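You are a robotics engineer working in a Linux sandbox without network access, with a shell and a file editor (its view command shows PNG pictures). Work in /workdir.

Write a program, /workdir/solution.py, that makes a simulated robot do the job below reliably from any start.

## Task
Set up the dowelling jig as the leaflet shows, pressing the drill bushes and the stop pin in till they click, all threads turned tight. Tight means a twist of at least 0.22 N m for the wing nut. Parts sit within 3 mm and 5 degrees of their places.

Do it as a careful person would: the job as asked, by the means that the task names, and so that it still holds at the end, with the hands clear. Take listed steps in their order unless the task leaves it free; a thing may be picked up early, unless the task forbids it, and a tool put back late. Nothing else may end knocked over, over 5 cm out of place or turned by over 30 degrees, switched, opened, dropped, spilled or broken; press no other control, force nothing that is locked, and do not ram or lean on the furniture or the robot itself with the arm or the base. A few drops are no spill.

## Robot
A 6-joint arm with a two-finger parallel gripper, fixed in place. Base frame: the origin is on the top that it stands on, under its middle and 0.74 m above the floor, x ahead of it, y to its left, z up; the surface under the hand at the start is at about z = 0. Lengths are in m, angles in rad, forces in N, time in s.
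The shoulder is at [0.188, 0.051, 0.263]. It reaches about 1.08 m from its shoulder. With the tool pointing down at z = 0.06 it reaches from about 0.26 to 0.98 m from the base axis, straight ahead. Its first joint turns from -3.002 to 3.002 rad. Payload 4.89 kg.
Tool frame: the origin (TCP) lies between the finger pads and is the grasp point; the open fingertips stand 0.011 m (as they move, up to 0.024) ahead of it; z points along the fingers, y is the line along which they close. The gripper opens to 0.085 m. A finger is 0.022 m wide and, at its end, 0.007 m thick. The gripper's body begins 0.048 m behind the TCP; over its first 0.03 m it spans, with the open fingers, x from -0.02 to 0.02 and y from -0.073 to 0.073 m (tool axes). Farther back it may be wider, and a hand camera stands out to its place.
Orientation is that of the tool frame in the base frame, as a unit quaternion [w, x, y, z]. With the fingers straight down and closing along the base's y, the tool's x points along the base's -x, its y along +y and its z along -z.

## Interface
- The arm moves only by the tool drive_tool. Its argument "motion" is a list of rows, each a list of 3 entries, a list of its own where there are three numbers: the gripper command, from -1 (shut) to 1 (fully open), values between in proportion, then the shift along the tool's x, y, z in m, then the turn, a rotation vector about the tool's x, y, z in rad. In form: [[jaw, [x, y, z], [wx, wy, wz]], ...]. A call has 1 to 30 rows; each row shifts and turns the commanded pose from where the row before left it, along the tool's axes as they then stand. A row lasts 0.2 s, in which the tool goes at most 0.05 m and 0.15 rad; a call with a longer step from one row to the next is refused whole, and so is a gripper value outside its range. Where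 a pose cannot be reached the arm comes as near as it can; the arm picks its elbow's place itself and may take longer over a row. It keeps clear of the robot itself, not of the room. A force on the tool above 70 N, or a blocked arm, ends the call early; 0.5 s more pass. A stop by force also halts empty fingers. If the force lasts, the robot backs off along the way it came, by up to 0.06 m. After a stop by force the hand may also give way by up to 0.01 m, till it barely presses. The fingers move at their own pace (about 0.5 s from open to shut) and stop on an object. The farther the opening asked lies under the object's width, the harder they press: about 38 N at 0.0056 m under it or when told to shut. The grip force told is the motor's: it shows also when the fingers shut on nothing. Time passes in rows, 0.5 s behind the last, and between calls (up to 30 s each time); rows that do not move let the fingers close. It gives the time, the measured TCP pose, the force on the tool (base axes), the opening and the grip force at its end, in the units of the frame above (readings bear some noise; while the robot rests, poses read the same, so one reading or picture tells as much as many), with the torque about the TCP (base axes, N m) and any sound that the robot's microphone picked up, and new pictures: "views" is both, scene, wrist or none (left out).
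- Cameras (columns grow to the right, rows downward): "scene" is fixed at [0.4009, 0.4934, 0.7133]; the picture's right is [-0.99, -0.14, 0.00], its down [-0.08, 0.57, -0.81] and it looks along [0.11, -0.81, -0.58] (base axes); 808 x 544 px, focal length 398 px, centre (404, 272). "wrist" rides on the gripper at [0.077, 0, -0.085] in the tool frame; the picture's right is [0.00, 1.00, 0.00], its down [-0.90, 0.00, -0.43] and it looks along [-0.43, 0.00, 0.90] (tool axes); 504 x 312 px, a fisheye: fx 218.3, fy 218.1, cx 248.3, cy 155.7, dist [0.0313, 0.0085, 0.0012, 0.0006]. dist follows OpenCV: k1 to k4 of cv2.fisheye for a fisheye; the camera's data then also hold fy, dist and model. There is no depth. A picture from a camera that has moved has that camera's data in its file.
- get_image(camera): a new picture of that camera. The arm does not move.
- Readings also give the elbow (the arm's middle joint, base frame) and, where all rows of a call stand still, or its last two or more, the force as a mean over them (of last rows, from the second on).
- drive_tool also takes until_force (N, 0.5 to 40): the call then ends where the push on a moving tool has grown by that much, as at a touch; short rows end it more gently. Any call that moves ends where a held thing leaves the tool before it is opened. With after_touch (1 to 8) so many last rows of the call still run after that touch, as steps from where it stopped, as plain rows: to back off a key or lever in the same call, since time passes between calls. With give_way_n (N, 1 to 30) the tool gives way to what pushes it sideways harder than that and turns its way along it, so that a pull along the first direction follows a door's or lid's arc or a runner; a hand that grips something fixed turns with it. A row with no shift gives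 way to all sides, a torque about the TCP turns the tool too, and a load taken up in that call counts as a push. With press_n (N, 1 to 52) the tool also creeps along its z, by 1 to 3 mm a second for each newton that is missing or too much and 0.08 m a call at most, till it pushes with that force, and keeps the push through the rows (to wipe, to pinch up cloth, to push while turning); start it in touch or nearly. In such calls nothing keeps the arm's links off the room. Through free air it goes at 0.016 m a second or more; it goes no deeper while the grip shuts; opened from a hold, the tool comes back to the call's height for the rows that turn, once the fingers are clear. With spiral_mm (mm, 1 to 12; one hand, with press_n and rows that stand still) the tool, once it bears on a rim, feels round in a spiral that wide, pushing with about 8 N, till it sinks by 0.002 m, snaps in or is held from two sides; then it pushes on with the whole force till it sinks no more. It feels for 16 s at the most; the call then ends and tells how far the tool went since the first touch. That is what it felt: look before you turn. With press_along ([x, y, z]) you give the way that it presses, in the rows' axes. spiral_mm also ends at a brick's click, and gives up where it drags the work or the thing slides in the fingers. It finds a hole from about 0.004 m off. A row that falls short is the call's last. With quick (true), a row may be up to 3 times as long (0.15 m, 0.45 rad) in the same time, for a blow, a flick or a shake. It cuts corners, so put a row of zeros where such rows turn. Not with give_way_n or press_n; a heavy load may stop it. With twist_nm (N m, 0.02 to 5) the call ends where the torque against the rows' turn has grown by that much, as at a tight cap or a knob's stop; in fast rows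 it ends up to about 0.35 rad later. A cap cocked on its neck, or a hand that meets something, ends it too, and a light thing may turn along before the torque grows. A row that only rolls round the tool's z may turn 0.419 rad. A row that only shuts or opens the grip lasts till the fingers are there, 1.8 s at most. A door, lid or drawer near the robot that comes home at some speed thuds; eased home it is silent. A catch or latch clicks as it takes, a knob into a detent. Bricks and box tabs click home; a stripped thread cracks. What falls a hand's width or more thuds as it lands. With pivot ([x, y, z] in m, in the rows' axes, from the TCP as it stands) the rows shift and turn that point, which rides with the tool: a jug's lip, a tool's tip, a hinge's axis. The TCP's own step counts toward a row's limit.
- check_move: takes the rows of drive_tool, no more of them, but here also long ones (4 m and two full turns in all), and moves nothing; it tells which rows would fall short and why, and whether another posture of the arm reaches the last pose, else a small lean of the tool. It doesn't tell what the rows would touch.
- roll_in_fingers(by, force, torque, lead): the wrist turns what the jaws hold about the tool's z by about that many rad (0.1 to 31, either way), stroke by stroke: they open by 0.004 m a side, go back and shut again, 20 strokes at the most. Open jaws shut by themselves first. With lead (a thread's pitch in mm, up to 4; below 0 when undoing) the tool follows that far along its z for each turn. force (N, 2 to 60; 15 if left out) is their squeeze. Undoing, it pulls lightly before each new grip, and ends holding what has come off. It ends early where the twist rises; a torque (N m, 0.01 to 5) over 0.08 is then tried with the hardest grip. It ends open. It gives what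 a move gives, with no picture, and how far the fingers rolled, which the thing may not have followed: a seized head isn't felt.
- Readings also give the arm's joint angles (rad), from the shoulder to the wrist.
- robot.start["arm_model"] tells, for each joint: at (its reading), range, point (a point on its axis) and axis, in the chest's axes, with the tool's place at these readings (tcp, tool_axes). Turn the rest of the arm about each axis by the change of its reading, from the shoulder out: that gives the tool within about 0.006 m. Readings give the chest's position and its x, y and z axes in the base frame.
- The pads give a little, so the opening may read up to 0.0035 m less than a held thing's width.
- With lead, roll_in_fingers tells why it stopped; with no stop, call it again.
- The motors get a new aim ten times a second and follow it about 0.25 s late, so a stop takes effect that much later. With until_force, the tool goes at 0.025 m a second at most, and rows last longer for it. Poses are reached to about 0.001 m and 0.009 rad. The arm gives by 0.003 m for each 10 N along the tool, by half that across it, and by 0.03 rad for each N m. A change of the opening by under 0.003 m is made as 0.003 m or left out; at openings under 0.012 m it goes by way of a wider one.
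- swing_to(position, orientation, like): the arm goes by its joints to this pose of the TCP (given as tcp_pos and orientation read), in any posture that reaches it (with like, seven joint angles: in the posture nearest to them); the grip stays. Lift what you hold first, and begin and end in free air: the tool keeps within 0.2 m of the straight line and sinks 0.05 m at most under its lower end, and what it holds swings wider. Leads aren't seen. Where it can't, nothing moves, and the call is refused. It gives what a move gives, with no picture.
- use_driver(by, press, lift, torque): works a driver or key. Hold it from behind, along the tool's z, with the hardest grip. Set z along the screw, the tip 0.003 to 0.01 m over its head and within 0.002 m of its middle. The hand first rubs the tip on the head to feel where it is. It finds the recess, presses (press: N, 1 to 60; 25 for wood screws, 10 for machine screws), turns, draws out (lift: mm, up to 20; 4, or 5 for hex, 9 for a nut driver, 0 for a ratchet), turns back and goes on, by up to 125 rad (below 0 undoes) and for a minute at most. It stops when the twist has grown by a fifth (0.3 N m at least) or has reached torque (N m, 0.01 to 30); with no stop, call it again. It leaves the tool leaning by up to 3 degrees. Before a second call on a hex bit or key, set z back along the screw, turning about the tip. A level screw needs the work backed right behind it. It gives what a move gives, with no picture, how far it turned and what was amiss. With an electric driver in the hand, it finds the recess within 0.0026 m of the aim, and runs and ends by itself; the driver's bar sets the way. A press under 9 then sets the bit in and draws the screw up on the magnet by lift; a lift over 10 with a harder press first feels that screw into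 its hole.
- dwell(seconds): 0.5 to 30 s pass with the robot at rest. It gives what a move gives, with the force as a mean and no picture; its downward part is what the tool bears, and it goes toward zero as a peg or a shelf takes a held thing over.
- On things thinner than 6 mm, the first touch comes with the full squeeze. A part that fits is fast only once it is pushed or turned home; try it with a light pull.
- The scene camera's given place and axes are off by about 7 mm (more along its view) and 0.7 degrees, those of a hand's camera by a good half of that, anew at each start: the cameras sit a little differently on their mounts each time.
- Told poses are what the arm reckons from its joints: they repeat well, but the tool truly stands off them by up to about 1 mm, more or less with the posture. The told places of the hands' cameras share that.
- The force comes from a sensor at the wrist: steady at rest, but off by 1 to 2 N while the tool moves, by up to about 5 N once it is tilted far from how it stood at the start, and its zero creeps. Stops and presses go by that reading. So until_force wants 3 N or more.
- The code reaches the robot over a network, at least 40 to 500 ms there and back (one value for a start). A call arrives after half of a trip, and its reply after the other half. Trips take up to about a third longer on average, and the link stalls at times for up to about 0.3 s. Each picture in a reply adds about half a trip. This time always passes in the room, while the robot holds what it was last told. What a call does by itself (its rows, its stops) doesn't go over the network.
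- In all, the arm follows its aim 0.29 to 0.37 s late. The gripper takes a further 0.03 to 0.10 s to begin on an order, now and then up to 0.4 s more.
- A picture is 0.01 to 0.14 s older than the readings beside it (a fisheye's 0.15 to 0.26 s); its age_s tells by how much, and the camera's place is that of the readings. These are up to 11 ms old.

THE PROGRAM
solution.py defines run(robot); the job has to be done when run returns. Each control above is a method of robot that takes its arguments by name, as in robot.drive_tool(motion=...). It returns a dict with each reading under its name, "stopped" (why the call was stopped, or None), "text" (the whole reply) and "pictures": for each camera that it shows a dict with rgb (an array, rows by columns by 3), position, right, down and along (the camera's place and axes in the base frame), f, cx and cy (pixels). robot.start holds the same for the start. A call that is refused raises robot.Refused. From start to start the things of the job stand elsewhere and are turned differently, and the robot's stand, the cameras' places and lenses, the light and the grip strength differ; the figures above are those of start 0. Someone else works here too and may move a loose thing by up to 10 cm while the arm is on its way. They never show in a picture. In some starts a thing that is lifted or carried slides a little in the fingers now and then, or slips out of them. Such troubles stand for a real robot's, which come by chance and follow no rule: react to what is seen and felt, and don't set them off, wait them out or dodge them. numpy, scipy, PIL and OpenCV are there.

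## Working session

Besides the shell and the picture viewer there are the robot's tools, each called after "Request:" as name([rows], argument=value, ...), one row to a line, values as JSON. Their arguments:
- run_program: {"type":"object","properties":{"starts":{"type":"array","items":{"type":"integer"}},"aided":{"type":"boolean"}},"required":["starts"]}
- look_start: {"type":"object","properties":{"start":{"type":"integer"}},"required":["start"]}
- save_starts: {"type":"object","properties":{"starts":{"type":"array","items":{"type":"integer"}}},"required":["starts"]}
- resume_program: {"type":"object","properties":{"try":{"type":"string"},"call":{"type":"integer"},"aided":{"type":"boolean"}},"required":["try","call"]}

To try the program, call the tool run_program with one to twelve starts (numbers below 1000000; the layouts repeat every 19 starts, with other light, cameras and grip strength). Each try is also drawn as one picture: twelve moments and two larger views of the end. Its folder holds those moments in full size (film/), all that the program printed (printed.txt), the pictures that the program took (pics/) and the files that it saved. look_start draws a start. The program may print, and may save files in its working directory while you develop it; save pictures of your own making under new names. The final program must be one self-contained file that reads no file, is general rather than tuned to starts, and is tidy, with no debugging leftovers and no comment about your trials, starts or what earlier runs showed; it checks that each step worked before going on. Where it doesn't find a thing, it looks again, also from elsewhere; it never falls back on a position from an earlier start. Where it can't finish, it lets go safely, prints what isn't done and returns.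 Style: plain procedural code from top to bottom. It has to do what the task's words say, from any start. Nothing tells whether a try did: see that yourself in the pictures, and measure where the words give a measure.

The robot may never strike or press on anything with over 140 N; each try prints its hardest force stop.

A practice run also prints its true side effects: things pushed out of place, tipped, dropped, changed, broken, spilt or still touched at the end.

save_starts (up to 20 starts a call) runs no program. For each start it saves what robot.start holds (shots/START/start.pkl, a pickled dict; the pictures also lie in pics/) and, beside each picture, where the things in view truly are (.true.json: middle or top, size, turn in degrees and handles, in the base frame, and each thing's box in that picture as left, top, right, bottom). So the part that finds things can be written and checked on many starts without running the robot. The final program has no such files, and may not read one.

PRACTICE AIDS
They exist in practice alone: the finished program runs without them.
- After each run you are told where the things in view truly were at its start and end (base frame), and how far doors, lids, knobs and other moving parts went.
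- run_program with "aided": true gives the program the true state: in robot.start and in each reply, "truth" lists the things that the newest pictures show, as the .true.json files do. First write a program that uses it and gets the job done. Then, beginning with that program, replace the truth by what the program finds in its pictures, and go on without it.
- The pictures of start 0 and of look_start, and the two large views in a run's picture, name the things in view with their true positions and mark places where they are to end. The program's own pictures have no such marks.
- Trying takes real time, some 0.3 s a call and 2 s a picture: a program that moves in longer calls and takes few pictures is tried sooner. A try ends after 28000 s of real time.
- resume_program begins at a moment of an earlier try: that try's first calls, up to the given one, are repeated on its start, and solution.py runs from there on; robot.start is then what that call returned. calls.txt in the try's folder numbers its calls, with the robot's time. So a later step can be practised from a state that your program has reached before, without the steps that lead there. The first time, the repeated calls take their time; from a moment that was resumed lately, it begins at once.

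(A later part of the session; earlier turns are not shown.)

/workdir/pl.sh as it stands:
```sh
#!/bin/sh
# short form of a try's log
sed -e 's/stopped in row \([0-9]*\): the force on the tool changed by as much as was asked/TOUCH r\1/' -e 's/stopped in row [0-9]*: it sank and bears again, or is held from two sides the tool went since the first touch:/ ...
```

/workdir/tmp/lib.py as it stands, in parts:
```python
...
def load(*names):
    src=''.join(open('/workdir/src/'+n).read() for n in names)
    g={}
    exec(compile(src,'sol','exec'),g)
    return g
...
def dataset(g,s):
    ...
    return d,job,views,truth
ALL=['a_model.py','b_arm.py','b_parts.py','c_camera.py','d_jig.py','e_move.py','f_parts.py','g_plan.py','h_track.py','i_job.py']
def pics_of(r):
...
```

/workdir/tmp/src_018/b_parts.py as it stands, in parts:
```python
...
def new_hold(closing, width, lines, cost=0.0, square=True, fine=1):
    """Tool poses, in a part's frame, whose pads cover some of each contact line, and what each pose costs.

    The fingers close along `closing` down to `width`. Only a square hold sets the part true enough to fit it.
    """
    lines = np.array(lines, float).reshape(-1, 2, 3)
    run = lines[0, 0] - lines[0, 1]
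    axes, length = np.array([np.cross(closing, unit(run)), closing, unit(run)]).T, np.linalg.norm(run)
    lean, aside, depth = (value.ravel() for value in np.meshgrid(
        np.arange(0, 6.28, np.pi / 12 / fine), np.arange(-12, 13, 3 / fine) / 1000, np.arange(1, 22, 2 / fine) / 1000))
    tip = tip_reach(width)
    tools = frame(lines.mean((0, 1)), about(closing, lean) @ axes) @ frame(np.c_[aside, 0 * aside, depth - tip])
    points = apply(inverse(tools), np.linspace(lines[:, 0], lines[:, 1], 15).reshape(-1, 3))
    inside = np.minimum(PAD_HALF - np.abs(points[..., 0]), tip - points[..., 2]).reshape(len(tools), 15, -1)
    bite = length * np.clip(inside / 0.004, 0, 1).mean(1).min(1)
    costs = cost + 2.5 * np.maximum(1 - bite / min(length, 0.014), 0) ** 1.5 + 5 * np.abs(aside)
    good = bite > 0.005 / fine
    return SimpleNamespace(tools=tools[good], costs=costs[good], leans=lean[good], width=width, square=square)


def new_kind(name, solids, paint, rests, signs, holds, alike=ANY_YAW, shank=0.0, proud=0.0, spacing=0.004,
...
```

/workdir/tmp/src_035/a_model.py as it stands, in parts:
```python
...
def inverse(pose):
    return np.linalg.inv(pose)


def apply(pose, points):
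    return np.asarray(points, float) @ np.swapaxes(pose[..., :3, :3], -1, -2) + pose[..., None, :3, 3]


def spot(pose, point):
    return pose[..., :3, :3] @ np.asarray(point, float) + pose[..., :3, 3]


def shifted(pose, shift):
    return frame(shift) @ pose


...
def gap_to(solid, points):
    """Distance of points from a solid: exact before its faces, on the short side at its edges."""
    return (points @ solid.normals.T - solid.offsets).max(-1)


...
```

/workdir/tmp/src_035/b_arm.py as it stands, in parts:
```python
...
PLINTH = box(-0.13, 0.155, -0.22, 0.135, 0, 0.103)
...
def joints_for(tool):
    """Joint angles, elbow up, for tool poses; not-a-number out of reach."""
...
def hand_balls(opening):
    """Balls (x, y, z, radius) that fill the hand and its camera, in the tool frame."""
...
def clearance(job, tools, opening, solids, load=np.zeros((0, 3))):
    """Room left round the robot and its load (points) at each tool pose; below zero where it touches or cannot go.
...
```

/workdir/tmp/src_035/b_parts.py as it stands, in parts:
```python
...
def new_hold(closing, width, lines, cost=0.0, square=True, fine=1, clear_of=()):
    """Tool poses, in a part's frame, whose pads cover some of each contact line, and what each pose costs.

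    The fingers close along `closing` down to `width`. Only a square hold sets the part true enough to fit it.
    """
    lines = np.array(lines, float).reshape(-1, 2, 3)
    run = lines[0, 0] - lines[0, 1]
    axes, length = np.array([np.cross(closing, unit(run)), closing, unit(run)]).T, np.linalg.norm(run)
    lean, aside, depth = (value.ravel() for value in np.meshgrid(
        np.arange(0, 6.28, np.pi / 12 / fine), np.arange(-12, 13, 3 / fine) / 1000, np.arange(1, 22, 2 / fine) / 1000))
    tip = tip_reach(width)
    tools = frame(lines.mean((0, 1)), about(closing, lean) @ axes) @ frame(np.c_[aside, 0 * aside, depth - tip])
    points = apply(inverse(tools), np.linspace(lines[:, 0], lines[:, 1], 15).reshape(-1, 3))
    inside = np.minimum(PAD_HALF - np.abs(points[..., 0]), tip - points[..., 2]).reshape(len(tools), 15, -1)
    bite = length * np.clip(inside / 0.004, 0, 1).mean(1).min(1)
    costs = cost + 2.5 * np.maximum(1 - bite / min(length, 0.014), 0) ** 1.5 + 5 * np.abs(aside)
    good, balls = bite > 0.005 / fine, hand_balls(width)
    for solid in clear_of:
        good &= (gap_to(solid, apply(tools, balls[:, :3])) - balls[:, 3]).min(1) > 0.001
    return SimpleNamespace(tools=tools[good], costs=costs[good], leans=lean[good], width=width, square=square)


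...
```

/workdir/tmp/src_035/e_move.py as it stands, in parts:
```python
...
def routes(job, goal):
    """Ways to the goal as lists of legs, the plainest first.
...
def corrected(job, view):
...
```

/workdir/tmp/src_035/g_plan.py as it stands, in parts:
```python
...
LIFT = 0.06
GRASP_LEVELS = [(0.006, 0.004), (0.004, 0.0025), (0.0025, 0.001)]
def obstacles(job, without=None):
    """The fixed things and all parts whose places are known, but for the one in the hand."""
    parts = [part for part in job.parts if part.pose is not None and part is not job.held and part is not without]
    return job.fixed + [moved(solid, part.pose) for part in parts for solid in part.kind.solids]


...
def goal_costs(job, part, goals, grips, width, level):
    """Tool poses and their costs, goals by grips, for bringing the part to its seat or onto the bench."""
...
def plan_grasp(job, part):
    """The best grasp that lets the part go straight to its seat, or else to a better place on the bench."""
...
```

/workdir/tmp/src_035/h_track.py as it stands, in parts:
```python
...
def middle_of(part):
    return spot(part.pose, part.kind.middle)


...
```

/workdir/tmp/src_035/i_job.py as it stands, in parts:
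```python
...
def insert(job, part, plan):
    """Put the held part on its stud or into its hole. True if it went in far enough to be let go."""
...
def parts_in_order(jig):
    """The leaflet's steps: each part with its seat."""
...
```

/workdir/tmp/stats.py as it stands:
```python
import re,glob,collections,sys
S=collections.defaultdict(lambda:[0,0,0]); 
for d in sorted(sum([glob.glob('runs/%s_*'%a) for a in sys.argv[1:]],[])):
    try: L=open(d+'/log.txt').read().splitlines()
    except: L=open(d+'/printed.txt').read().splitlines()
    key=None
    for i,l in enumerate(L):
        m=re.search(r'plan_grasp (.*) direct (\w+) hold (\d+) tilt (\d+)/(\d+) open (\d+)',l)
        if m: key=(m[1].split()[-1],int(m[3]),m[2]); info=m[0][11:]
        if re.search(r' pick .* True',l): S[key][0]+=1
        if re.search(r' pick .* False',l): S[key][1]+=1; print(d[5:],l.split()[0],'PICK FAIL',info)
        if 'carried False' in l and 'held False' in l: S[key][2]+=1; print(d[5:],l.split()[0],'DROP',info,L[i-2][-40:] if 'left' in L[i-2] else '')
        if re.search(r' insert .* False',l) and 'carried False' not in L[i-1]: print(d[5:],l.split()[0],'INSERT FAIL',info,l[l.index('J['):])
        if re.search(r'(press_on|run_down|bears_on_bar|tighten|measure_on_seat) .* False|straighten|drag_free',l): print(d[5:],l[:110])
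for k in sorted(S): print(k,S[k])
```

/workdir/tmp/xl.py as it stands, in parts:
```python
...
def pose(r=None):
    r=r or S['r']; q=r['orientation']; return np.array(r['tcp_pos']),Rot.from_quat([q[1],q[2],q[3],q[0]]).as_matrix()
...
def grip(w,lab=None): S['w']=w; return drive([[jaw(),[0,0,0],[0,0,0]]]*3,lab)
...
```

```bash
cd /workdir; ls runs | grep ^035; ls runs/035_start2285 runs/035_start2288 runs/035_start2289 2>&1 | head -30; python3 tmp/stats.py 035; ./pl.sh 035_start2295 170 | tail -22
```

```text
035_start2281
035_start2285
035_start2286
035_start2288
035_start2289
035_start2290
035_start2291
035_start2292
035_start2293
035_start2294
035_start2295
035_start2296
runs/035_start2285:
log.txt
pics
printed.txt
solution.py

runs/035_start2288:
log.txt
pics
printed.txt
solution.py

runs/035_start2289:
log.txt
pics
printed.txt
solution.py
035_start2281 348 PICK FAIL wing nut direct True hold 0 tilt 45/45 open 12
035_start2281 396 PICK FAIL wing nut direct False hold 4 tilt 23/67 open 12
035_start2285 251 PICK FAIL wing nut direct False hold 4 tilt 35/57 open 12
035_start2288 102 PICK FAIL riser direct True hold 0 tilt 15/15 open 12
035_start2288 263 DROP wing nut direct False hold 0 tilt 0/90 open 12 the held thing left the tool heard: thud
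035_start2289 103 PICK FAIL riser direct True hold 0 tilt 0/0 open 12
035_start2290 94 PICK FAIL riser direct True hold 0 tilt 0/0 open 12
035_start2290 635 DROP yellow bush direct True hold 0 tilt 45/45 open 12 the held thing left the tool heard: thud
035_start2291 350 PICK FAIL wing nut direct True hold 0 tilt 38/53 open 12
035_start2292 110 INSERT FAIL riser direct True hold 0 tilt 0/0 open 12 J[-110.2   24.    85.4] tilt 0 | err [-0.4 -0.2 55.4] true tilt 0 
035_start2292 608 DROP stop pin direct False hold 0 tilt 15/105 open 12  in row 17: the held thing left the tool
035_start2293 103 DROP riser direct True hold 0 tilt 0/0 open 12 the held thing left the tool heard: thud
035_start2293 531 PICK FAIL red bush direct True hold 0 tilt 30/60 open 12
035_start2293 640 DROP yellow bush direct True hold 0 tilt 30/60 open 12 the held thing left the tool heard: thud
035_start2294 506 INSERT FAIL red bush direct True hold 0 tilt 45/45 open 12 J[-38.9  29.4  91.8] tilt 1 | err [-0.7  4.9 -5.2] true tilt 1 
035_start2296 600 DROP stop pin direct True hold 0 tilt 30/60 open 12  in row 12: the held thing left the tool
('bar', 0, 'True') [8, 0, 0]
('bar', 1, 'True') [3, 0, 0]
('bar', 5, 'True') [1, 0, 0]
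('bush', 0, 'False') [5, 0, 0]
('bush', 0, 'True') [30, 1, 2]
('bush', 2, 'False') [1, 0, 0]
('bush', 4, 'False') [2, 0, 0]
('nut', 0, 'False') [5, 0, 1]
('nut', 0, 'True') [23, 2, 0]
('nut', 4, 'False') [7, 2, 0]
('pin', 0, 'False') [2, 0, 1]
('pin', 0, 'True') [10, 0, 1]
('pin', 3, 'False') [1, 0, 0]
('riser', 0, 'True') [25, 3, 1]
 575  1160s   pick blue bush True J[ 166.5 -171.7   75.5] tilt 0 | err [-0.1 -0.6  0.5] tt 0 sc 0.51
 580  1168s    carried True J[47.8 24.4 96.2] tilt 0 | err [-0.1 -0.1  0.2] tt 0
 582  1174s   insert blue bush True J[47.8 24.  63.4] tilt 0 | err [-0.1  0.3  0.4] tt 0 
 590  1188s     . {uf: 4} z 101.2 F [0.2, -0.5, 0.8] Tz 0.03 w 0.0 q 0.00 TOUCH r22
 591  1193s     . {pn: 15} z 101.0 F [-3.0, 2.3, 15.1] Tz 0.04 w 0.0 q 0.00 
 592  1195s     . {pn: 28} z 100.0 F [-6.0, 5.5, 28.1] Tz 0.05 w 0.0 q 0.00  heard: snap
 594  1202s    press_on blue bush True J[47.8 24.  63.4] tilt 0 | err [-0.1  0.3  3.4] tt 0 
 594  1202s   press_home blue bush True J[48. 24. 60.] tilt 0 | err [-0.3  0.3  0. ] tt 0 
 594  1202s  fit blue bush True J[48. 24. 60.] tilt 0 | err [-0.3  0.3  0. ] tt 0 
 594  1202s  > fit stop pin
 604  1216s    inspect stop pin 0.47 n2 J[ 269.8 -143.5    9. ] tilt 90 | err [0.5 0.5 0. ] tt 90
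 604  1216s   plan_grasp stop pin direct True hold 0 tilt 30/60 open 12  
 613  1231s    . {uf: 5} z 25.7 F [-1.0, 0.2, 1.6] Tz -0.05 w 30.5 q -2.41 TOUCH r19
 616  1242s   pick stop pin True J[ 270.2 -143.8   68.8] tilt 90 | err [ 0.1 -0.2 -0.2] tt 90 sc 0.46
 621  1253s    carried True J[-60.2 -33.2  53. ] tilt 0 | err [0.  0.1 0. ] tt 1
 623  1256s    . {uf: 5} z 48.5 F [1.3, -0.9, -4.2] Tz -0.06 w 18.0 q -2.46 TOUCH r10
 623  1259s   insert stop pin True J[-60.  -32.4  31.2] tilt 0 | err [-0.1 -0.7  0.2] tt 1 
 632  1278s     . {uf: 4} z 71.8 F [0.3, -0.4, 0.2] Tz 0.03 w 0.0 q 0.45 TOUCH r20
 633  1283s     . {pn: 15} z 66.6 F [0.4, 1.2, 9.9] Tz 0.03 w 0.0 q 0.45  heard: snap
 635  1289s    press_on stop pin True J[-60.  -32.4  31.2] tilt 0 | err [-0.1 -0.7  7.2] tt 1 
 635  1289s   press_home stop pin True J[-60. -33.  23.] tilt 0 | err [-0.1 -0.1 -1. ] tt 1 
 635  1289s  fit stop pin True J[-60. -33.  23.] tilt 0 | err [-0.1 -0.1 -1. ] tt 1 
```

View /workdir/runs/035_start2295/film.png

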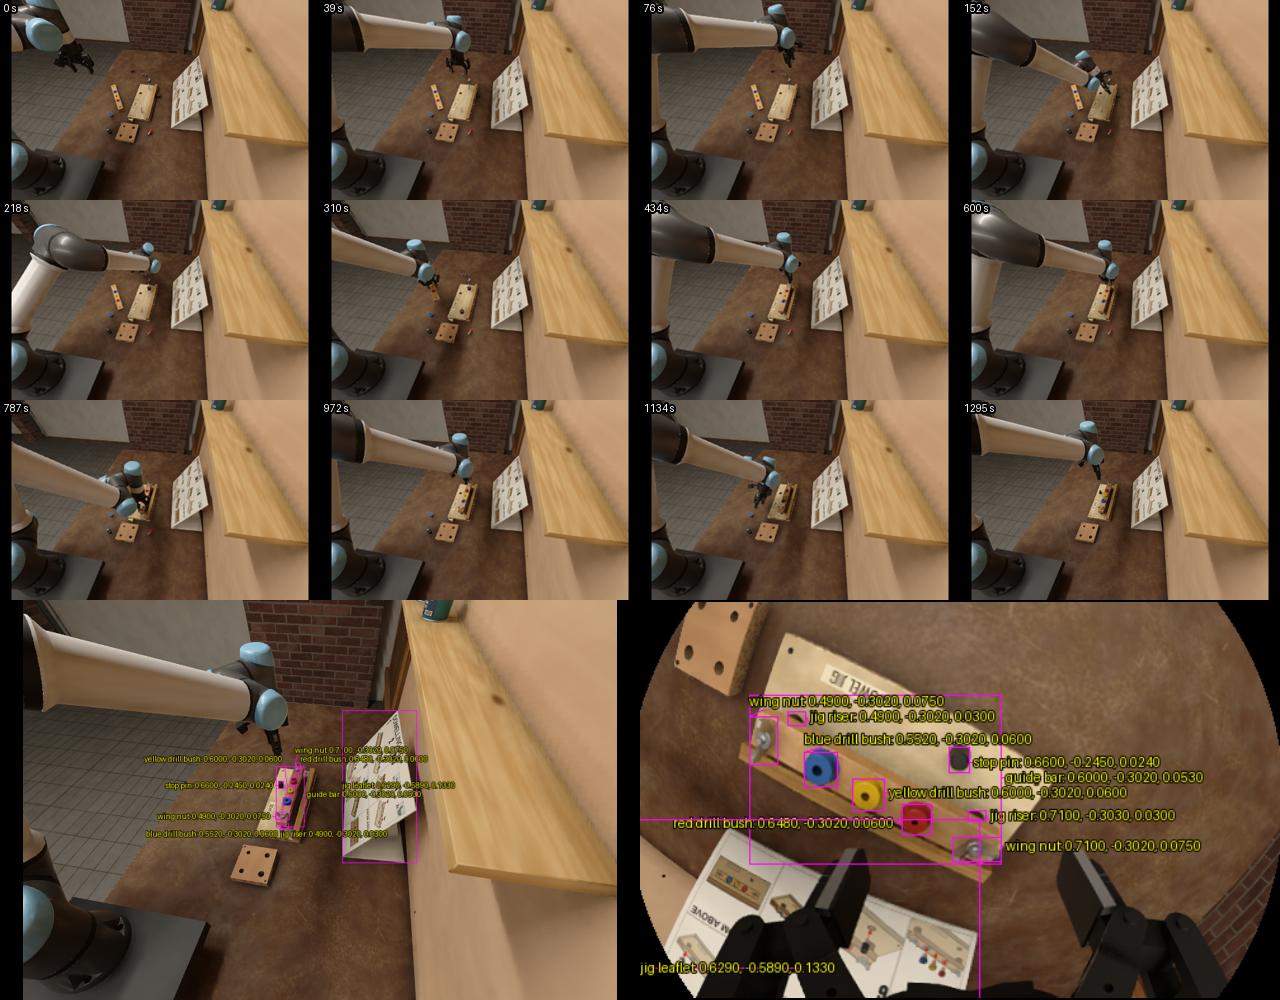

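```bash
cd /workdir && free -m; for s in 2285 2288 2289; do echo == $s; ls -la --time-style=full-iso runs/035_start$s | cut -c25-; cat runs/035_start$s/printed.txt | tail -5; ./pl.sh 035_start$s 170 | tail -5; done; ls -la --time-style=full-iso runs/035_start2290 | cut -c25-
```

```text
               total        used        free      shared  buff/cache   available
Mem:            3984         350        3584          13         273        3634
Swap:              0           0           0
== 2285

t  4096 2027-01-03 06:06:38.309583068 +0000 .
t  4096 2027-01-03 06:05:46.277585405 +0000 ..
t 20480 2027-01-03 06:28:19.101524651 +0000 .link
t  8329 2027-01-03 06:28:08.018639253 +0000 log.txt
t  4096 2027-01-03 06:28:17.989524701 +0000 pics
t     0 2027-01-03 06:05:46.666164309 +0000 printed.txt
t 85145 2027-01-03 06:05:46.290499921 +0000 solution.py
 421   850s    . {uf: 5} z 23.0 F [1.1, -0.7, 0.6] Tz 0.01 w 54.0 q 0.03 TOUCH r19
 424   859s   pick wing nut True J[-202.1 -229.8   68.9] tilt 90 | err [ 0.4 -0.4 -0.1] tt 91 dyaw -0.8 sc 0.62
 432   874s    carried True J[110.3  24.2 105.1] tilt 0 | err [-0.2 -0.1  0.1] tt 1 dyaw -0.0
 434   876s    . {uf: 5} z 95.0 F [0.4, -0.2, -2.7] Tz 0.04 w 42.0 q -2.58 TOUCH r9
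 434   879s   insert wing nut True J[110.   24.1  82.8] tilt 0 | err [ 0.1 -0.   0.8] tt 0 dyaw 0.1 
== 2288

t  4096 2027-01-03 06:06:37.393583110 +0000 .
t  4096 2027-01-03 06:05:46.277585405 +0000 ..
t 20480 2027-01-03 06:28:14.129524875 +0000 .link
t  4509 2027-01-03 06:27:52.061525866 +0000 log.txt
t  4096 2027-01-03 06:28:13.965524882 +0000 pics
t     0 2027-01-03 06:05:46.269585405 +0000 printed.txt
t 85145 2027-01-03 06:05:45.930660174 +0000 solution.py
 286   437s    candidates wing nut 5  
 301   492s    inspect wing nut 0.25 n3 J[51.9 24.9 72.8] tilt 102 | err [184.   56.2  64.8] tt 122 dyaw 17.6
 316   535s    inspect wing nut 0.26 n3 J[47.  30.  77.1] tilt 89 | err [184.2  63.2  69.1] tt 122 dyaw 89.3
 331   565s    inspect wing nut 0.36 n3 J[ -40.2 -145.8    7.5] tilt 123 | err [-1.6  0.  -0.5] tt 122 dyaw -0.7
 371   613s    candidates wing nut 2  
== 2289

t  4096 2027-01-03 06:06:33.761583273 +0000 .
t  4096 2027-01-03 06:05:46.277585405 +0000 ..
t 32768 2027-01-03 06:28:27.165524289 +0000 .link
t  9404 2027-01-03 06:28:11.793524979 +0000 log.txt
t  4096 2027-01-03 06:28:27.121524291 +0000 pics
t     0 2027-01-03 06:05:44.574422652 +0000 printed.txt
t 85145 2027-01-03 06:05:44.274161956 +0000 solution.py
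 489   970s    . {} z 91.6 F [0.0, -0.8, -0.4] Tz 0.83 w 25.6 q -1.10 
 490   972s    . {} z 91.4 F [0.0, -0.6, -0.1] Tz 0.0 w 24.3 q -1.25 stopped in row 1: the held thing left the tool
 490   973s   tighten wing nut True J[110.  24.  75.] tilt 0 | err [ 0.7 -0.2 -0. ] tt 0 dyaw -1.7 
 492   976s  fit wing nut True J[110.  24.  75.] tilt 0 | err [ 0.7 -0.2 -0. ] tt 0 dyaw -1.7 
 492   976s  > fit red bush

t    4096 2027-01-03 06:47:45.869472253 +0000 .
t    4096 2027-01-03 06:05:46.277585405 +0000 ..
t   18039 1970-01-01 00:00:00.000000000 +0000 calls.txt
t    4096 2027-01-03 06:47:45.801472256 +0000 film
t 1634228 1970-01-01 00:00:00.000000000 +0000 film.png
t   14406 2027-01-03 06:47:25.401473172 +0000 job.pkl
t   18581 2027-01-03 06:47:21.433826001 +0000 log.txt
t   12288 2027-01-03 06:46:59.921474316 +0000 pics
t      31 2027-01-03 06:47:25.401473172 +0000 printed.txt
t   85145 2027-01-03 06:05:31.373978361 +0000 solution.py
```

```bash
cd /workdir && p(){ echo == $1; ./pl.sh 035_start$1 165 | awk -v a=$2 -v b=$3 '$1>=a && $1<=b'; }; p 2281 325 470; p 2285 230 300; p 2291 330 400; p 2292 95 135; p 2293 515 570; p 2294 480 560
```

```text
== 2281
 325   572s  fit wing nut True J[-110.   24.   75.] tilt 0 | err [-0.3  0.1 -0. ] tt 0 dyaw 1.6 
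 325   572s  > fit wing nut
 335   584s    inspect wing nut 0.52 n2 J[-381.3 -157.9    9. ] tilt 90 | err [-0.5  0.8  0. ] tt 90 dyaw 1.0
 335   584s   plan_grasp wing nut direct True hold 0 tilt 45/45 open 12  
 348   605s   pick wing nut False J[-381.2 -158.     9. ] tilt 90 | err [-37.5 -77.1   0. ] tt 90 dyaw -14.9 sc 0.55
 353   609s    inspect wing nut 0.00 n0 no pose
 368   624s    candidates wing nut 1  
 383   647s    inspect wing nut 0.47 n3 J[-352.7 -239.3    9. ] tilt 90 | err [-0.6  0.8 -0. ] tt 90 dyaw 3.3
 383   647s   plan_grasp wing nut direct False hold 4 tilt 23/67 open 12  
 396   670s   pick wing nut False J[-352.8 -239.5    9. ] tilt 90 | err [ 3.6 -3.2 -0. ] tt 90 dyaw -88.7 sc 0.45
 411   692s    inspect wing nut 0.52 n3 J[-347.1 -238.9    9. ] tilt 90 | err [-0.8  0.5 -0. ] tt 90 dyaw 0.2
 411   692s   plan_grasp wing nut direct False hold 4 tilt 27/96 open 12  
 423   718s   pick wing nut True J[-347.4 -238.7   68.6] tilt 90 | err [-0.8  1.1  0.6] tt 90 dyaw 2.2 sc 0.53
 429   728s    carried True J[  89.8 -229.5   69. ] tilt 90 | err [-1.2 -0.1  1. ] tt 91 dyaw 2.0
 431   730s    . {uf: 4} z 28.1 F [0.1, -0.4, 0.7] Tz 0.04 w 11.7 q 2.40 TOUCH r12
 434   738s   set_down wing nut None J[  90.3 -230.7    9.5] tilt 90 | err [-1.7  1.1  0.5] tt 90 dyaw 2.0 
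 449   754s    inspect wing nut 0.46 n3 J[  89.1 -231.2    9. ] tilt 90 | err [-0.6  0.6 -0. ] tt 90 dyaw -0.0
 449   754s   plan_grasp wing nut direct False hold 4 tilt 23/67 open 12  
 461   783s   pick wing nut True J[  89.3 -231.4   68.5] tilt 90 | err [-1.5 -0.1  0.5] tt 91 dyaw -4.8 sc 0.5
 466   790s    carried True J[  90.  -229.8   73.4] tilt 23 | err [-1.2  1.2 -1.6] tt 26 dyaw 3.9
== 2285
 230   393s   pick wing nut True J[ -2.6 114.1  69.3] tilt 90 | err [ 0.6 -0.2 -0.7] tt 90 dyaw -0.4 sc 0.65
 230   393s    travel failed [ 645.96 -293.94  120.11] [-0.74  0.85  2.15  4.04  1.38 -0.11]
 230   393s    travel failed [ 651.94 -287.97  120.11] [-0.49  0.87  2.02  3.86  2.05  0.3 ]
 230   393s    travel failed [ 655.86 -317.91  120.11] [-0.94  0.92  1.21  1.29  0.83 -2.59]
 231   393s    carried False J[ -2.6 114.1  69.3] tilt 90 | err [ 0.6 -0.2  0.3] tt 90 dyaw -0.4
 231   393s   insert wing nut False J[ -2.6 114.1  69.3] tilt 90 | err [ 0.6 -0.2  0.3] tt 90 dyaw -0.4 
 232   393s    carried False J[ -2.6 114.1  69.3] tilt 90 | err [ 0.6 -0.2  0.3] tt 90 dyaw -0.4
 233   393s    . {uf: 4} z 24.9 F [-0.5, -0.6, 0.2] Tz -0.03 w 42.0 q 0.07 TOUCH r22
 236   464s   set_down wing nut None J[ -2.6 113.9   8.6] tilt 90 | err [ 2.6  1.  -0.4] tt 90 dyaw -0.4 
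 251   490s    inspect wing nut 0.51 n3 J[ -0.2 113.6   9. ] tilt 90 | err [ 0.2  1.3 -0. ] tt 90 dyaw -4.1
 251   490s   plan_grasp wing nut direct False hold 4 tilt 35/57 open 12  
 251   490s    travel failed [ 577.21 -396.39   91.75] [-0.84  0.93  1.08  1.41  1.62 -0.58]
 251   490s   pick wing nut False J[ -0.2 113.6   9. ] tilt 90 | err [ 0.2  1.3 -0. ] tt 90 dyaw -4.1 
 266   521s    inspect wing nut 0.51 n3 J[ -0.2 113.9   9. ] tilt 90 | err [ 0.2  1.  -0. ] tt 90 dyaw -3.8
 266   521s   plan_grasp wing nut direct False hold 4 tilt 18/73 open 12  
 277   545s   pick wing nut True J[ -0.4 113.2  69. ] tilt 90 | err [0.4 0.8 0. ] tt 90 dyaw -4.3 sc 0.54
 285   558s    carried True J[ -60.2 -229.6   72.8] tilt 15 | err [-0.4 -0.5 -0.2] tt 17 dyaw 4.2
 287   560s    . {uf: 4} z 32.4 F [1.5, -1.0, -1.9] Tz 0.09 w 11.6 q 2.50 TOUCH r12
 290   569s   set_down wing nut None J[ -60.1 -230.7   12.4] tilt 15 | err [-4.5  0.6  1.4] tt 0 dyaw 3.1 
 300   582s    inspect wing nut 0.49 n2 J[ -64.8 -230.7   11. ] tilt 0 | err [0.2 0.6 0. ] tt 0 dyaw -0.3
 300   582s   plan_grasp wing nut direct True hold 0 tilt 0/0 open 12  
== 2291
 339   582s    inspect wing nut 0.57 n2 J[-356.1   76.5    9. ] tilt 90 | err [-0.9 -0.   0. ] tt 90 dyaw 0.0
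 339   582s   plan_grasp wing nut direct True hold 0 tilt 38/53 open 12  
 350   603s    . {} z 79.0 F [0.8, 0.2, -0.9] Tz -0.09 w 17.2 q -0.03 stopped in row 3: the held thing left the tool
 350   604s   pick wing nut False J[-356.1   76.    64.3] tilt 90 | err [15.1 -7.5 56.3] tt 122 dyaw 4.9 sc 0.48
 369   633s    inspect wing nut 0.52 n3 J[-340.9   67.4    7.5] tilt 123 | err [-0.1  1.  -0.5] tt 122 dyaw 1.0
 369   633s   plan_grasp wing nut direct False hold 0 tilt 33/90 open 12  
 380   656s   pick wing nut True J[-340.3   66.9   62.8] tilt 123 | err [-0.7  1.5 -0.2] tt 122 dyaw 0.9 sc 0.57
 386   666s    carried True J[   0.4 -169.7   73.6] tilt 30 | err [ 0.5  0.9 -0.4] tt 29 dyaw -0.1
 388   668s    . {uf: 4} z 21.8 F [-2.4, -0.9, 3.7] Tz 0.02 w 41.9 q -0.16 TOUCH r12
 391   675s   set_down wing nut None J[  -0.3 -169.7   13.7] tilt 30 | err [-10.8   3.9   2.7] tt 0 dyaw 4.9 
== 2292
 103   162s   pick riser True J[-286.7  -10.1   71.6] tilt 0 | err [-0.6  0.2 -0.4] tt 0 sc 0.47
 108   167s    carried True J[-110.6   23.9  106.2] tilt 0 | err [-0.7  0.1  0.2] tt 0
 110   168s    . {uf: 5} z 103.7 F [0.3, 0.9, 1.5] Tz 0.03 w 0.0 q 2.25 stopped in row 6: the held thing left the tool
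 110   170s   insert riser False J[-110.2   24.    85.4] tilt 0 | err [-0.4 -0.2 55.4] tt 0 
 115   176s    measure_on_seat riser True J[-110.8   23.    26.7] tilt 0 | err [-1.6 -0.4 -3.3] tt 0 sc 0.57
 115   176s  fit riser True J[-110.8   23.    26.7] tilt 0 | err [-1.6 -0.4 -3.3] tt 0 
 115   176s  > fit riser
 125   186s    inspect riser 0.46 n2 J[-217.1  -36.    12. ] tilt 0 | err [-0.5 -0.2  0. ] tt 0
 125   186s   plan_grasp riser direct True hold 0 tilt 0/0 open 12  
== 2293
 520   971s    inspect red bush 0.48 n2 J[ 232.  -144.8   12. ] tilt 90 | err [-0.5 -0.7 -0. ] tt 90
 520   971s   plan_grasp red bush direct True hold 0 tilt 30/60 open 12  
 531   990s    . {} z 89.0 F [-0.7, 1.7, -0.7] Tz -0.12 w 0.0 q -1.68 stopped in row 3: the held thing left the tool
 531   991s   pick red bush False J[ 232.  -144.9   71.7] tilt 90 | err [ 1.4 -6.7 59.7] tt 83 sc 0.47
 549  1017s    inspect red bush 0.45 n3 J[ 226.5 -136.6   10.3] tilt 73 | err [ 0.4 -1.   0.3] tt 72
 549  1017s   plan_grasp red bush direct True hold 0 tilt 28/45 open 12  
 561  1043s   pick red bush True J[ 226.1 -136.9   69.7] tilt 73 | err [-0.1 -0.9 -0.3] tt 73 sc 0.51
 569  1056s    carried True J[-47.9  24.2  95.7] tilt 0 | err [0.1 0.  0.7] tt 1
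== 2294
 489   912s   pick red bush True J[  10.1 -133.5   71.7] tilt 90 | err [0.4 0.8 7.7] tt 85 sc 0.54
 496   922s    carried True J[-48.   24.3  96.2] tilt 0 | err [-1.5  6.   1.2] tt 5
 498   923s    . {uf: 5} z 102.2 F [1.9, 2.3, -0.3] Tz -0.15 w 24.0 q 0.75 TOUCH r7
 499   925s    . {pn: 8} z 102.0 F [-0.3, 1.7, 10.2] Tz -0.17 w 24.0 q 0.76 
 500   927s    . {pn: 8 sp: 4} z 98.5 F [0.0, 4.7, 8.6] Tz -0.15 w 23.0 q 0.73  the tool went since the first touch: [0.002, 0.0007, -0.0034]
 503   946s    . {uf: 5} z 98.9 F [1.7, 1.5, -0.3] Tz -0.14 w 23.0 q 0.74 TOUCH r7
 504   948s    . {pn: 8} z 98.8 F [0.0, 1.7, 8.4] Tz -0.18 w 23.0 q 0.74 
 505   949s    . {pn: 8 sp: 6} z 96.4 F [0.6, 3.8, 8.5] Tz -0.19 w 23.0 q 0.80  the tool went since the first touch: [-0.0084, -0.0034, -0.0027]
 506   968s   insert red bush False J[-38.9  29.4  91.8] tilt 1 | err [-0.7  4.9 -5.2] tt 1 
 513   978s    carried True J[  -0.7 -170.2   71.5] tilt 90 | err [1.2 5.5 5.5] tt 90
 515   988s    . {uf: 4} z 33.3 F [-0.7, -1.1, -0.8] Tz -0.06 w 23.0 q 0.74 TOUCH r11
 518  1002s   set_down red bush None J[   0.2 -170.5   17. ] tilt 90 | err [0.3 4.8 5. ] tt 90 
 528  1014s    inspect red bush 0.56 n2 J[  -0.  -165.3   12. ] tilt 90 | err [ 0.5 -0.3 -0. ] tt 90
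 528  1014s   plan_grasp red bush direct True hold 0 tilt 30/60 open 12  
 539  1034s   pick red bush True J[  -0.  -165.7   72.3] tilt 90 | err [0.5 0.  0.3] tt 90 sc 0.58
 546  1044s    carried True J[-48.1  23.9  96. ] tilt 0 | err [ 0.5 -0.5 -0. ] tt 1
 548  1046s    . {uf: 5} z 99.3 F [2.2, 1.6, 0.5] Tz -0.25 w 23.0 q 0.36 TOUCH r7
 549  1048s    . {pn: 8} z 99.2 F [1.0, 1.9, 9.0] Tz -0.28 w 23.0 q 0.36 
 550  1050s    . {pn: 8 sp: 4} z 86.6 F [2.6, 2.0, 0.9] Tz -0.3 w 23.0 q 0.37 SANK [-0.001, -0.0006, -0.0126]
 550  1055s   insert red bush True J[-46.4  23.3  66.8] tilt 2 | err [ 0.8  0.1 -0.2] tt 2 
 558  1068s     . {uf: 4} z 101.9 F [0.1, 0.2, 0.1] Tz 0.01 w 0.0 q -0.09 TOUCH r21
 559  1073s     . {pn: 15} z 100.6 F [-4.5, 3.0, 13.1] Tz 0.01 w 0.0 q -0.09  heard: snap
```

```bash
cd /workdir && (dmesg 2>/dev/null | grep -i -E "oom|killed" | tail -5); grep -n "job.views" src/*.py; ./pl.sh 035_start2285 165 | awk '$1>=195 && $1<=232'; cat > tmp/t_tr.py <<'E'
import sys; sys.path.insert(0,'tmp')
from lib import *
import resource
g=load(*ALL); globals().update(g)
np.set_printoptions(precision=3,suppress=True,linewidth=200)
print('rss',resource.getrusage(0).ru_maxrss/1e3)
d,job,views,truth=dataset(g,5); job.fixed+=[PLINTH]; print('rss',resource.getrusage(0).ru_maxrss/1e3,len(views))
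job.parts=parts_in_order(job.jig); left=list(truth.values())
for part in job.parts:
    i=[i for i,(k,p) in enumerate(left) if k is part.kind][0]; part.pose=left.pop(i)[1]
for p in job.parts[:3]: p.pose=p.seat
for part in job.parts[3:5]:
    print(spot(inverse(job.jig),middle_of(part)))
    pl=plan_grasp(job,part); T=part.pose@pl.spin@pl.grip; print('rss',resource.getrusage(0).ru_maxrss/1e3)
    print(joints_for(shifted(T,Z*LIFT)), inverse(job.jig)@T)
E
python3 tmp/t_tr.py
```

```text
src/d_jig.py:170:    job.views = [corrected(job, view) for view in views]
src/e_move.py:161:    job.views.append(corrected(job, view))
src/h_track.py:129:    views = list(job.views) + bench_survey(job, 0)
 201   342s    carried True J[  0.5  24.3 104.7] tilt 0 | err [-0.4 -0.3 -0.3] tt 0 dyaw -0.1
 203   344s    . {uf: 5} z 70.8 F [-0.7, 0.5, 0.0] Tz 0.03 w 36.0 q 2.36 TOUCH r23
 203   350s   insert guide bar True J[ 0.1 24.3 52.8] tilt 0 | err [-0.  -0.3 -0.2] tt 0 dyaw -0.1 
 208   356s   measure_on_seat guide bar True J[ 0.4 24.3 53.2] tilt 0 | err [-0.2 -0.3  0.2] tt 0 dyaw -0.1 sc 0.48
 208   356s  fit guide bar True J[ 0.4 24.3 53.2] tilt 0 | err [-0.2 -0.3  0.2] tt 0 dyaw -0.1 
 208   356s  > fit wing nut
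 218   370s    inspect wing nut 0.64 n2 J[ -2.7 114.4   9. ] tilt 90 | err [ 0.7 -0.4  0. ] tt 90 dyaw -0.3
 218   370s   plan_grasp wing nut direct True hold 0 tilt 30/60 open 12  
 227   383s    . {uf: 5} z 23.2 F [-0.6, -0.8, -0.3] Tz -0.04 w 54.5 q 0.07 TOUCH r19
 230   393s   pick wing nut True J[ -2.6 114.1  69.3] tilt 90 | err [ 0.6 -0.2 -0.7] tt 90 dyaw -0.4 sc 0.65
 230   393s    travel failed [ 645.96 -293.94  120.11] [-0.74  0.85  2.15  4.04  1.38 -0.11]
 230   393s    travel failed [ 651.94 -287.97  120.11] [-0.49  0.87  2.02  3.86  2.05  0.3 ]
 230   393s    travel failed [ 655.86 -317.91  120.11] [-0.94  0.92  1.21  1.29  0.83 -2.59]
 231   393s    carried False J[ -2.6 114.1  69.3] tilt 90 | err [ 0.6 -0.2  0.3] tt 90 dyaw -0.4
 231   393s   insert wing nut False J[ -2.6 114.1  69.3] tilt 90 | err [ 0.6 -0.2  0.3] tt 90 dyaw -0.4 
 232   393s    carried False J[ -2.6 114.1  69.3] tilt 90 | err [ 0.6 -0.2  0.3] tt 90 dyaw -0.4
rss 568.868
rss 568.868 33
[-0.002  0.113  0.009]
rss 568.868
[-0.904  0.862  1.229  1.568  1.534  0.064] [[ 0.486 -0.828  0.28  -0.011]
 [-0.717 -0.561 -0.414  0.126]
 [ 0.5    0.    -0.866  0.026]
 [ 0.     0.     0.     1.   ]]
[-0.202 -0.231  0.009]
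rss 568.868
[-0.271  1.127  0.722  1.194  1.555  0.021] [[ 0.759 -0.29   0.583 -0.214]
 [-0.23  -0.957 -0.177 -0.227]
 [ 0.609  0.    -0.793  0.025]
 [ 0.     0.     0.     1.   ]]
```

```bash
cd /workdir && python3 - <<'E'
def sub(f,a,b,n=1):
    s=open('src/'+f).read(); assert s.count(a)==n,(f,a,s.count(a)); open('src/'+f,'w').write(s.replace(a,b))
sub('b_parts.py','''    good, balls = bite > 0.005 / fine, hand_balls(width)
    for solid in clear_of:
        good &= (gap_to(solid, apply(tools, balls[:, :3])) - balls[:, 3]).min(1) > 0.001
''','''    good = bite > 0.005 / fine
    for solid, ball in product(clear_of, hand_balls(width)):
        good &= gap_to(solid, spot(tools, ball[:3])) > ball[3] + 0.001
''')
sub('e_move.py','''    job.views.append(corrected(job, view))
    return view
''','''    return corrected(job, view)
''')
E
cat > tmp/t_tr.py <<'E'
import sys; sys.path.insert(0,'tmp')
from lib import *
import resource
g=load(*ALL); globals().update(g)
np.set_printoptions(precision=3,suppress=True,linewidth=200)
print('rss',resource.getrusage(0).ru_maxrss/1e3)
d,job,views,truth=dataset(g,5); job.fixed+=[PLINTH]; print('rss',resource.getrusage(0).ru_maxrss/1e3,len(views))
job.parts=parts_in_order(job.jig); left=list(truth.values())
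for part in job.parts:
    i=[i for i,(k,p) in enumerate(left) if k is part.kind][0]; part.pose=left.pop(i)[1]
for p in job.parts[:3]: p.pose=p.seat
part=job.parts[3]
pl=plan_grasp(job,part); T=part.pose@pl.spin@pl.grip; print('rss',resource.getrusage(0).ru_maxrss/1e3)
job.aim=shifted(T,Z*LIFT); job.held=part; part.in_hand=inverse(pl.grip)
tools,costs=goal_costs(job,part,part.seats,pl.grip[None],pl.hold.width,GRASP_LEVELS[0])
solids=obstacles(job); load_=apply(part.in_hand,part.kind.hull)
for index in np.argsort(costs[:,0])[:3]:
    goal=shifted(part.seats.poses[index]@pl.grip,Z*.03)
    ends=clearance(job,np.array([job.aim,goal]),.042,solids,load_); print(goal[:3,3],joints_for(goal),ends)
    print([round(1000*clearance(job,job.aim[None],.042,[s],load_)[0]) for s in solids[:10]])
    out=[]
    for legs in routes(job,goal):
        poses=np.concatenate(legs); c=clearance(job,poses,.042,solids,load_); k=c.argmin()
        out.append('%d(%d/%d s%d)'%(1000*c[k],k,len(c),np.argmin([clearance(job,poses[k][None],.042,[s],load_)[0] for s in solids])))
    print(' '.join(out))
E
python3 tmp/t_tr.py; head -3 runs/035_start2285/log.txt
```

```text
rss 139.304
rss 289.456 33
rss 301.236
[ 0.652 -0.289  0.122] [-0.489  0.865  2.015  3.853  2.049  0.304] [0.011 0.016]
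[50, 50, 50, 50, 50, 11, 50, 50, 50, 50]
6(14/20 s2) 2(1/21 s5) -25(3/25 s5) -25(3/33 s5) -25(3/41 s5) -25(4/51 s5) -25(3/61 s5) 4(1/36 s5) 4(1/36 s5) 2(1/37 s5) 4(1/36 s5) -25(3/40 s5) 4(1/36 s5) -25(3/48 s5) 4(1/36 s5) -25(3/56 s5) 2(1/38 s5) -25(4/66 s5) -1(1/43 s5) -25(3/76 s5) -4(1/51 s5) 0(7/33 s11) 1(8/34 s11) -25(3/38 s5) -25(3/46 s5) -25(3/54 s5) -25(4/64 s5) -25(3/74 s5) 4(1/50 s5) 4(1/50 s5) 2(1/51 s5) 4(1/50 s5) -25(3/54 s5) 4(1/50 s5) -25(3/62 s5) 4(1/50 s5) -25(3/70 s5) 2(1/52 s5) -25(4/80 s5) -1(1/55 s5) -25(3/90 s5) -4(1/60 s5) -4(5/28 s11) -4(5/29 s11) -4(5/33 s11) -4(5/41 s11) -4(5/49 s11) -4(5/59 s11) -4(5/69 s11) -4(5/36 s11) -4(5/36 s11) -4(5/37 s11) -4(5/36 s11) -4(5/40 s11) -4(5/36 s11) -4(5/48 s11) -4(5/37 s11) -4(5/56 s11) -4(5/40 s11) -4(5/66 s11) -4(5/46 s11) -4(5/76 s11) -4(5/55 s11) -4(5/42 s11) -4(5/43 s11) -4(5/47 s11) -4(5/55 s11) -4(5/63 s11) -4(5/73 s11) -4(5/83 s11) -4(5/50 s11) -4(5/50 s11) -4(5/51 s11) -4(5/50 s11) -4(5/54 s11) -4(5/50 s11) -4(5/62 s11) -4(5/51 s11) -4(5/70 s11) -4(5/54 s11) -4(5/80 s11) -4(5/58 s11) -4(5/90 s11) -4(5/64 s11)
[ 0.646 -0.295  0.122] [-0.743  0.848  2.148  4.032  1.382 -0.11 ] [0.011 0.016]
[50, 50, 50, 50, 50, 11, 50, 50, 50, 50]
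6(0/15 s5) 2(1/16 s5) -25(3/20 s5) -25(3/28 s5) -25(3/36 s5) -25(4/46 s5) -25(3/56 s5) 4(1/32 s5) 4(1/32 s5) 2(1/33 s5) 4(1/32 s5) -25(3/36 s5) 4(1/32 s5) -25(3/44 s5) 4(1/33 s5) -25(3/52 s5) 2(1/37 s5) -25(4/62 s5) -1(1/43 s5) -25(3/72 s5) -4(1/51 s5) -1(7/32 s11) 1(8/33 s11) -25(3/37 s5) -25(3/45 s5) -25(3/53 s5) -25(4/63 s5) -25(3/73 s5) 4(1/41 s5) 4(1/41 s5) 2(1/42 s5) 4(1/41 s5) -25(3/45 s5) 4(1/41 s5) -25(3/53 s5) 4(1/41 s5) -25(3/61 s5) 2(1/44 s5) -25(4/71 s5) -1(1/51 s5) -25(3/81 s5) -4(1/60 s5) -4(5/25 s11) -4(5/26 s11) -4(5/30 s11) -4(5/38 s11) -4(5/46 s11) -4(5/56 s11) -4(5/66 s11) -4(5/32 s11) -4(5/32 s11) -4(5/33 s11) -4(5/32 s11) -4(5/36 s11) -4(5/32 s11) -4(5/44 s11) -4(5/34 s11) -4(5/52 s11) -4(5/39 s11) -4(5/62 s11) -4(5/46 s11) -4(5/72 s11) -4(5/55 s11) -4(5/36 s11) -4(5/37 s11) -4(5/41 s11) -4(5/49 s11) -4(5/57 s11) -4(5/67 s11) -4(5/77 s11) -4(5/41 s11) -4(5/41 s11) -4(5/42 s11) -4(5/41 s11) -4(5/45 s11) -4(5/41 s11) -4(5/53 s11) -4(5/42 s11) -4(5/61 s11) -4(5/46 s11) -4(5/71 s11) -4(5/54 s11) -4(5/81 s11) -4(5/64 s11)
[ 0.649 -0.292  0.122] [-0.608  0.856  2.101  3.997  1.726  0.091] [0.011 0.016]
[50, 50, 50, 50, 50, 11, 50, 50, 50, 50]
6(0/15 s5) 2(1/16 s5) -25(3/20 s5) -25(3/28 s5) -25(3/36 s5) -25(4/46 s5) -25(3/56 s5) 4(1/32 s5) 4(1/32 s5) 2(1/33 s5) 4(1/32 s5) -25(3/36 s5) 4(1/32 s5) -25(3/44 s5) 4(1/33 s5) -25(3/52 s5) 2(1/37 s5) -25(4/62 s5) -1(1/43 s5) -25(3/72 s5) -4(1/51 s5) -1(7/32 s11) 1(8/33 s11) -25(3/37 s5) -25(3/45 s5) -25(3/53 s5) -25(4/63 s5) -25(3/73 s5) 4(1/46 s5) 4(1/46 s5) 2(1/47 s5) 4(1/46 s5) -25(3/50 s5) 4(1/46 s5) -25(3/58 s5) 4(1/46 s5) -25(3/66 s5) 2(1/48 s5) -25(4/76 s5) -1(1/51 s5) -25(3/86 s5) -4(1/60 s5) -4(5/25 s11) -4(5/26 s11) -4(5/30 s11) -4(5/38 s11) -4(5/46 s11) -4(5/56 s11) -4(5/66 s11) -4(5/32 s11) -4(5/32 s11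) -4(5/33 s11) -4(5/32 s11) -4(5/36 s11) -4(5/32 s11) -4(5/44 s11) -4(5/34 s11) -4(5/52 s11) -4(5/39 s11) -4(5/62 s11) -4(5/46 s11) -4(5/72 s11) -4(5/55 s11) -4(5/38 s11) -4(5/39 s11) -4(5/43 s11) -4(5/51 s11) -4(5/59 s11) -4(5/69 s11) -4(5/79 s11) -4(5/46 s11) -4(5/46 s11) -4(5/47 s11) -4(5/46 s11) -4(5/50 s11) -4(5/46 s11) -4(5/58 s11) -4(5/47 s11) -4(5/66 s11) -4(5/50 s11) -4(5/76 s11) -4(5/54 s11) -4(5/86 s11) -4(5/64 s11)
  39    54s  find_jig  True  
  39    54s  block [259.   -29.01] leaflet err [-1.31 32.04] yaw -0.8
  79   103s   candidates guide bar 1  
```

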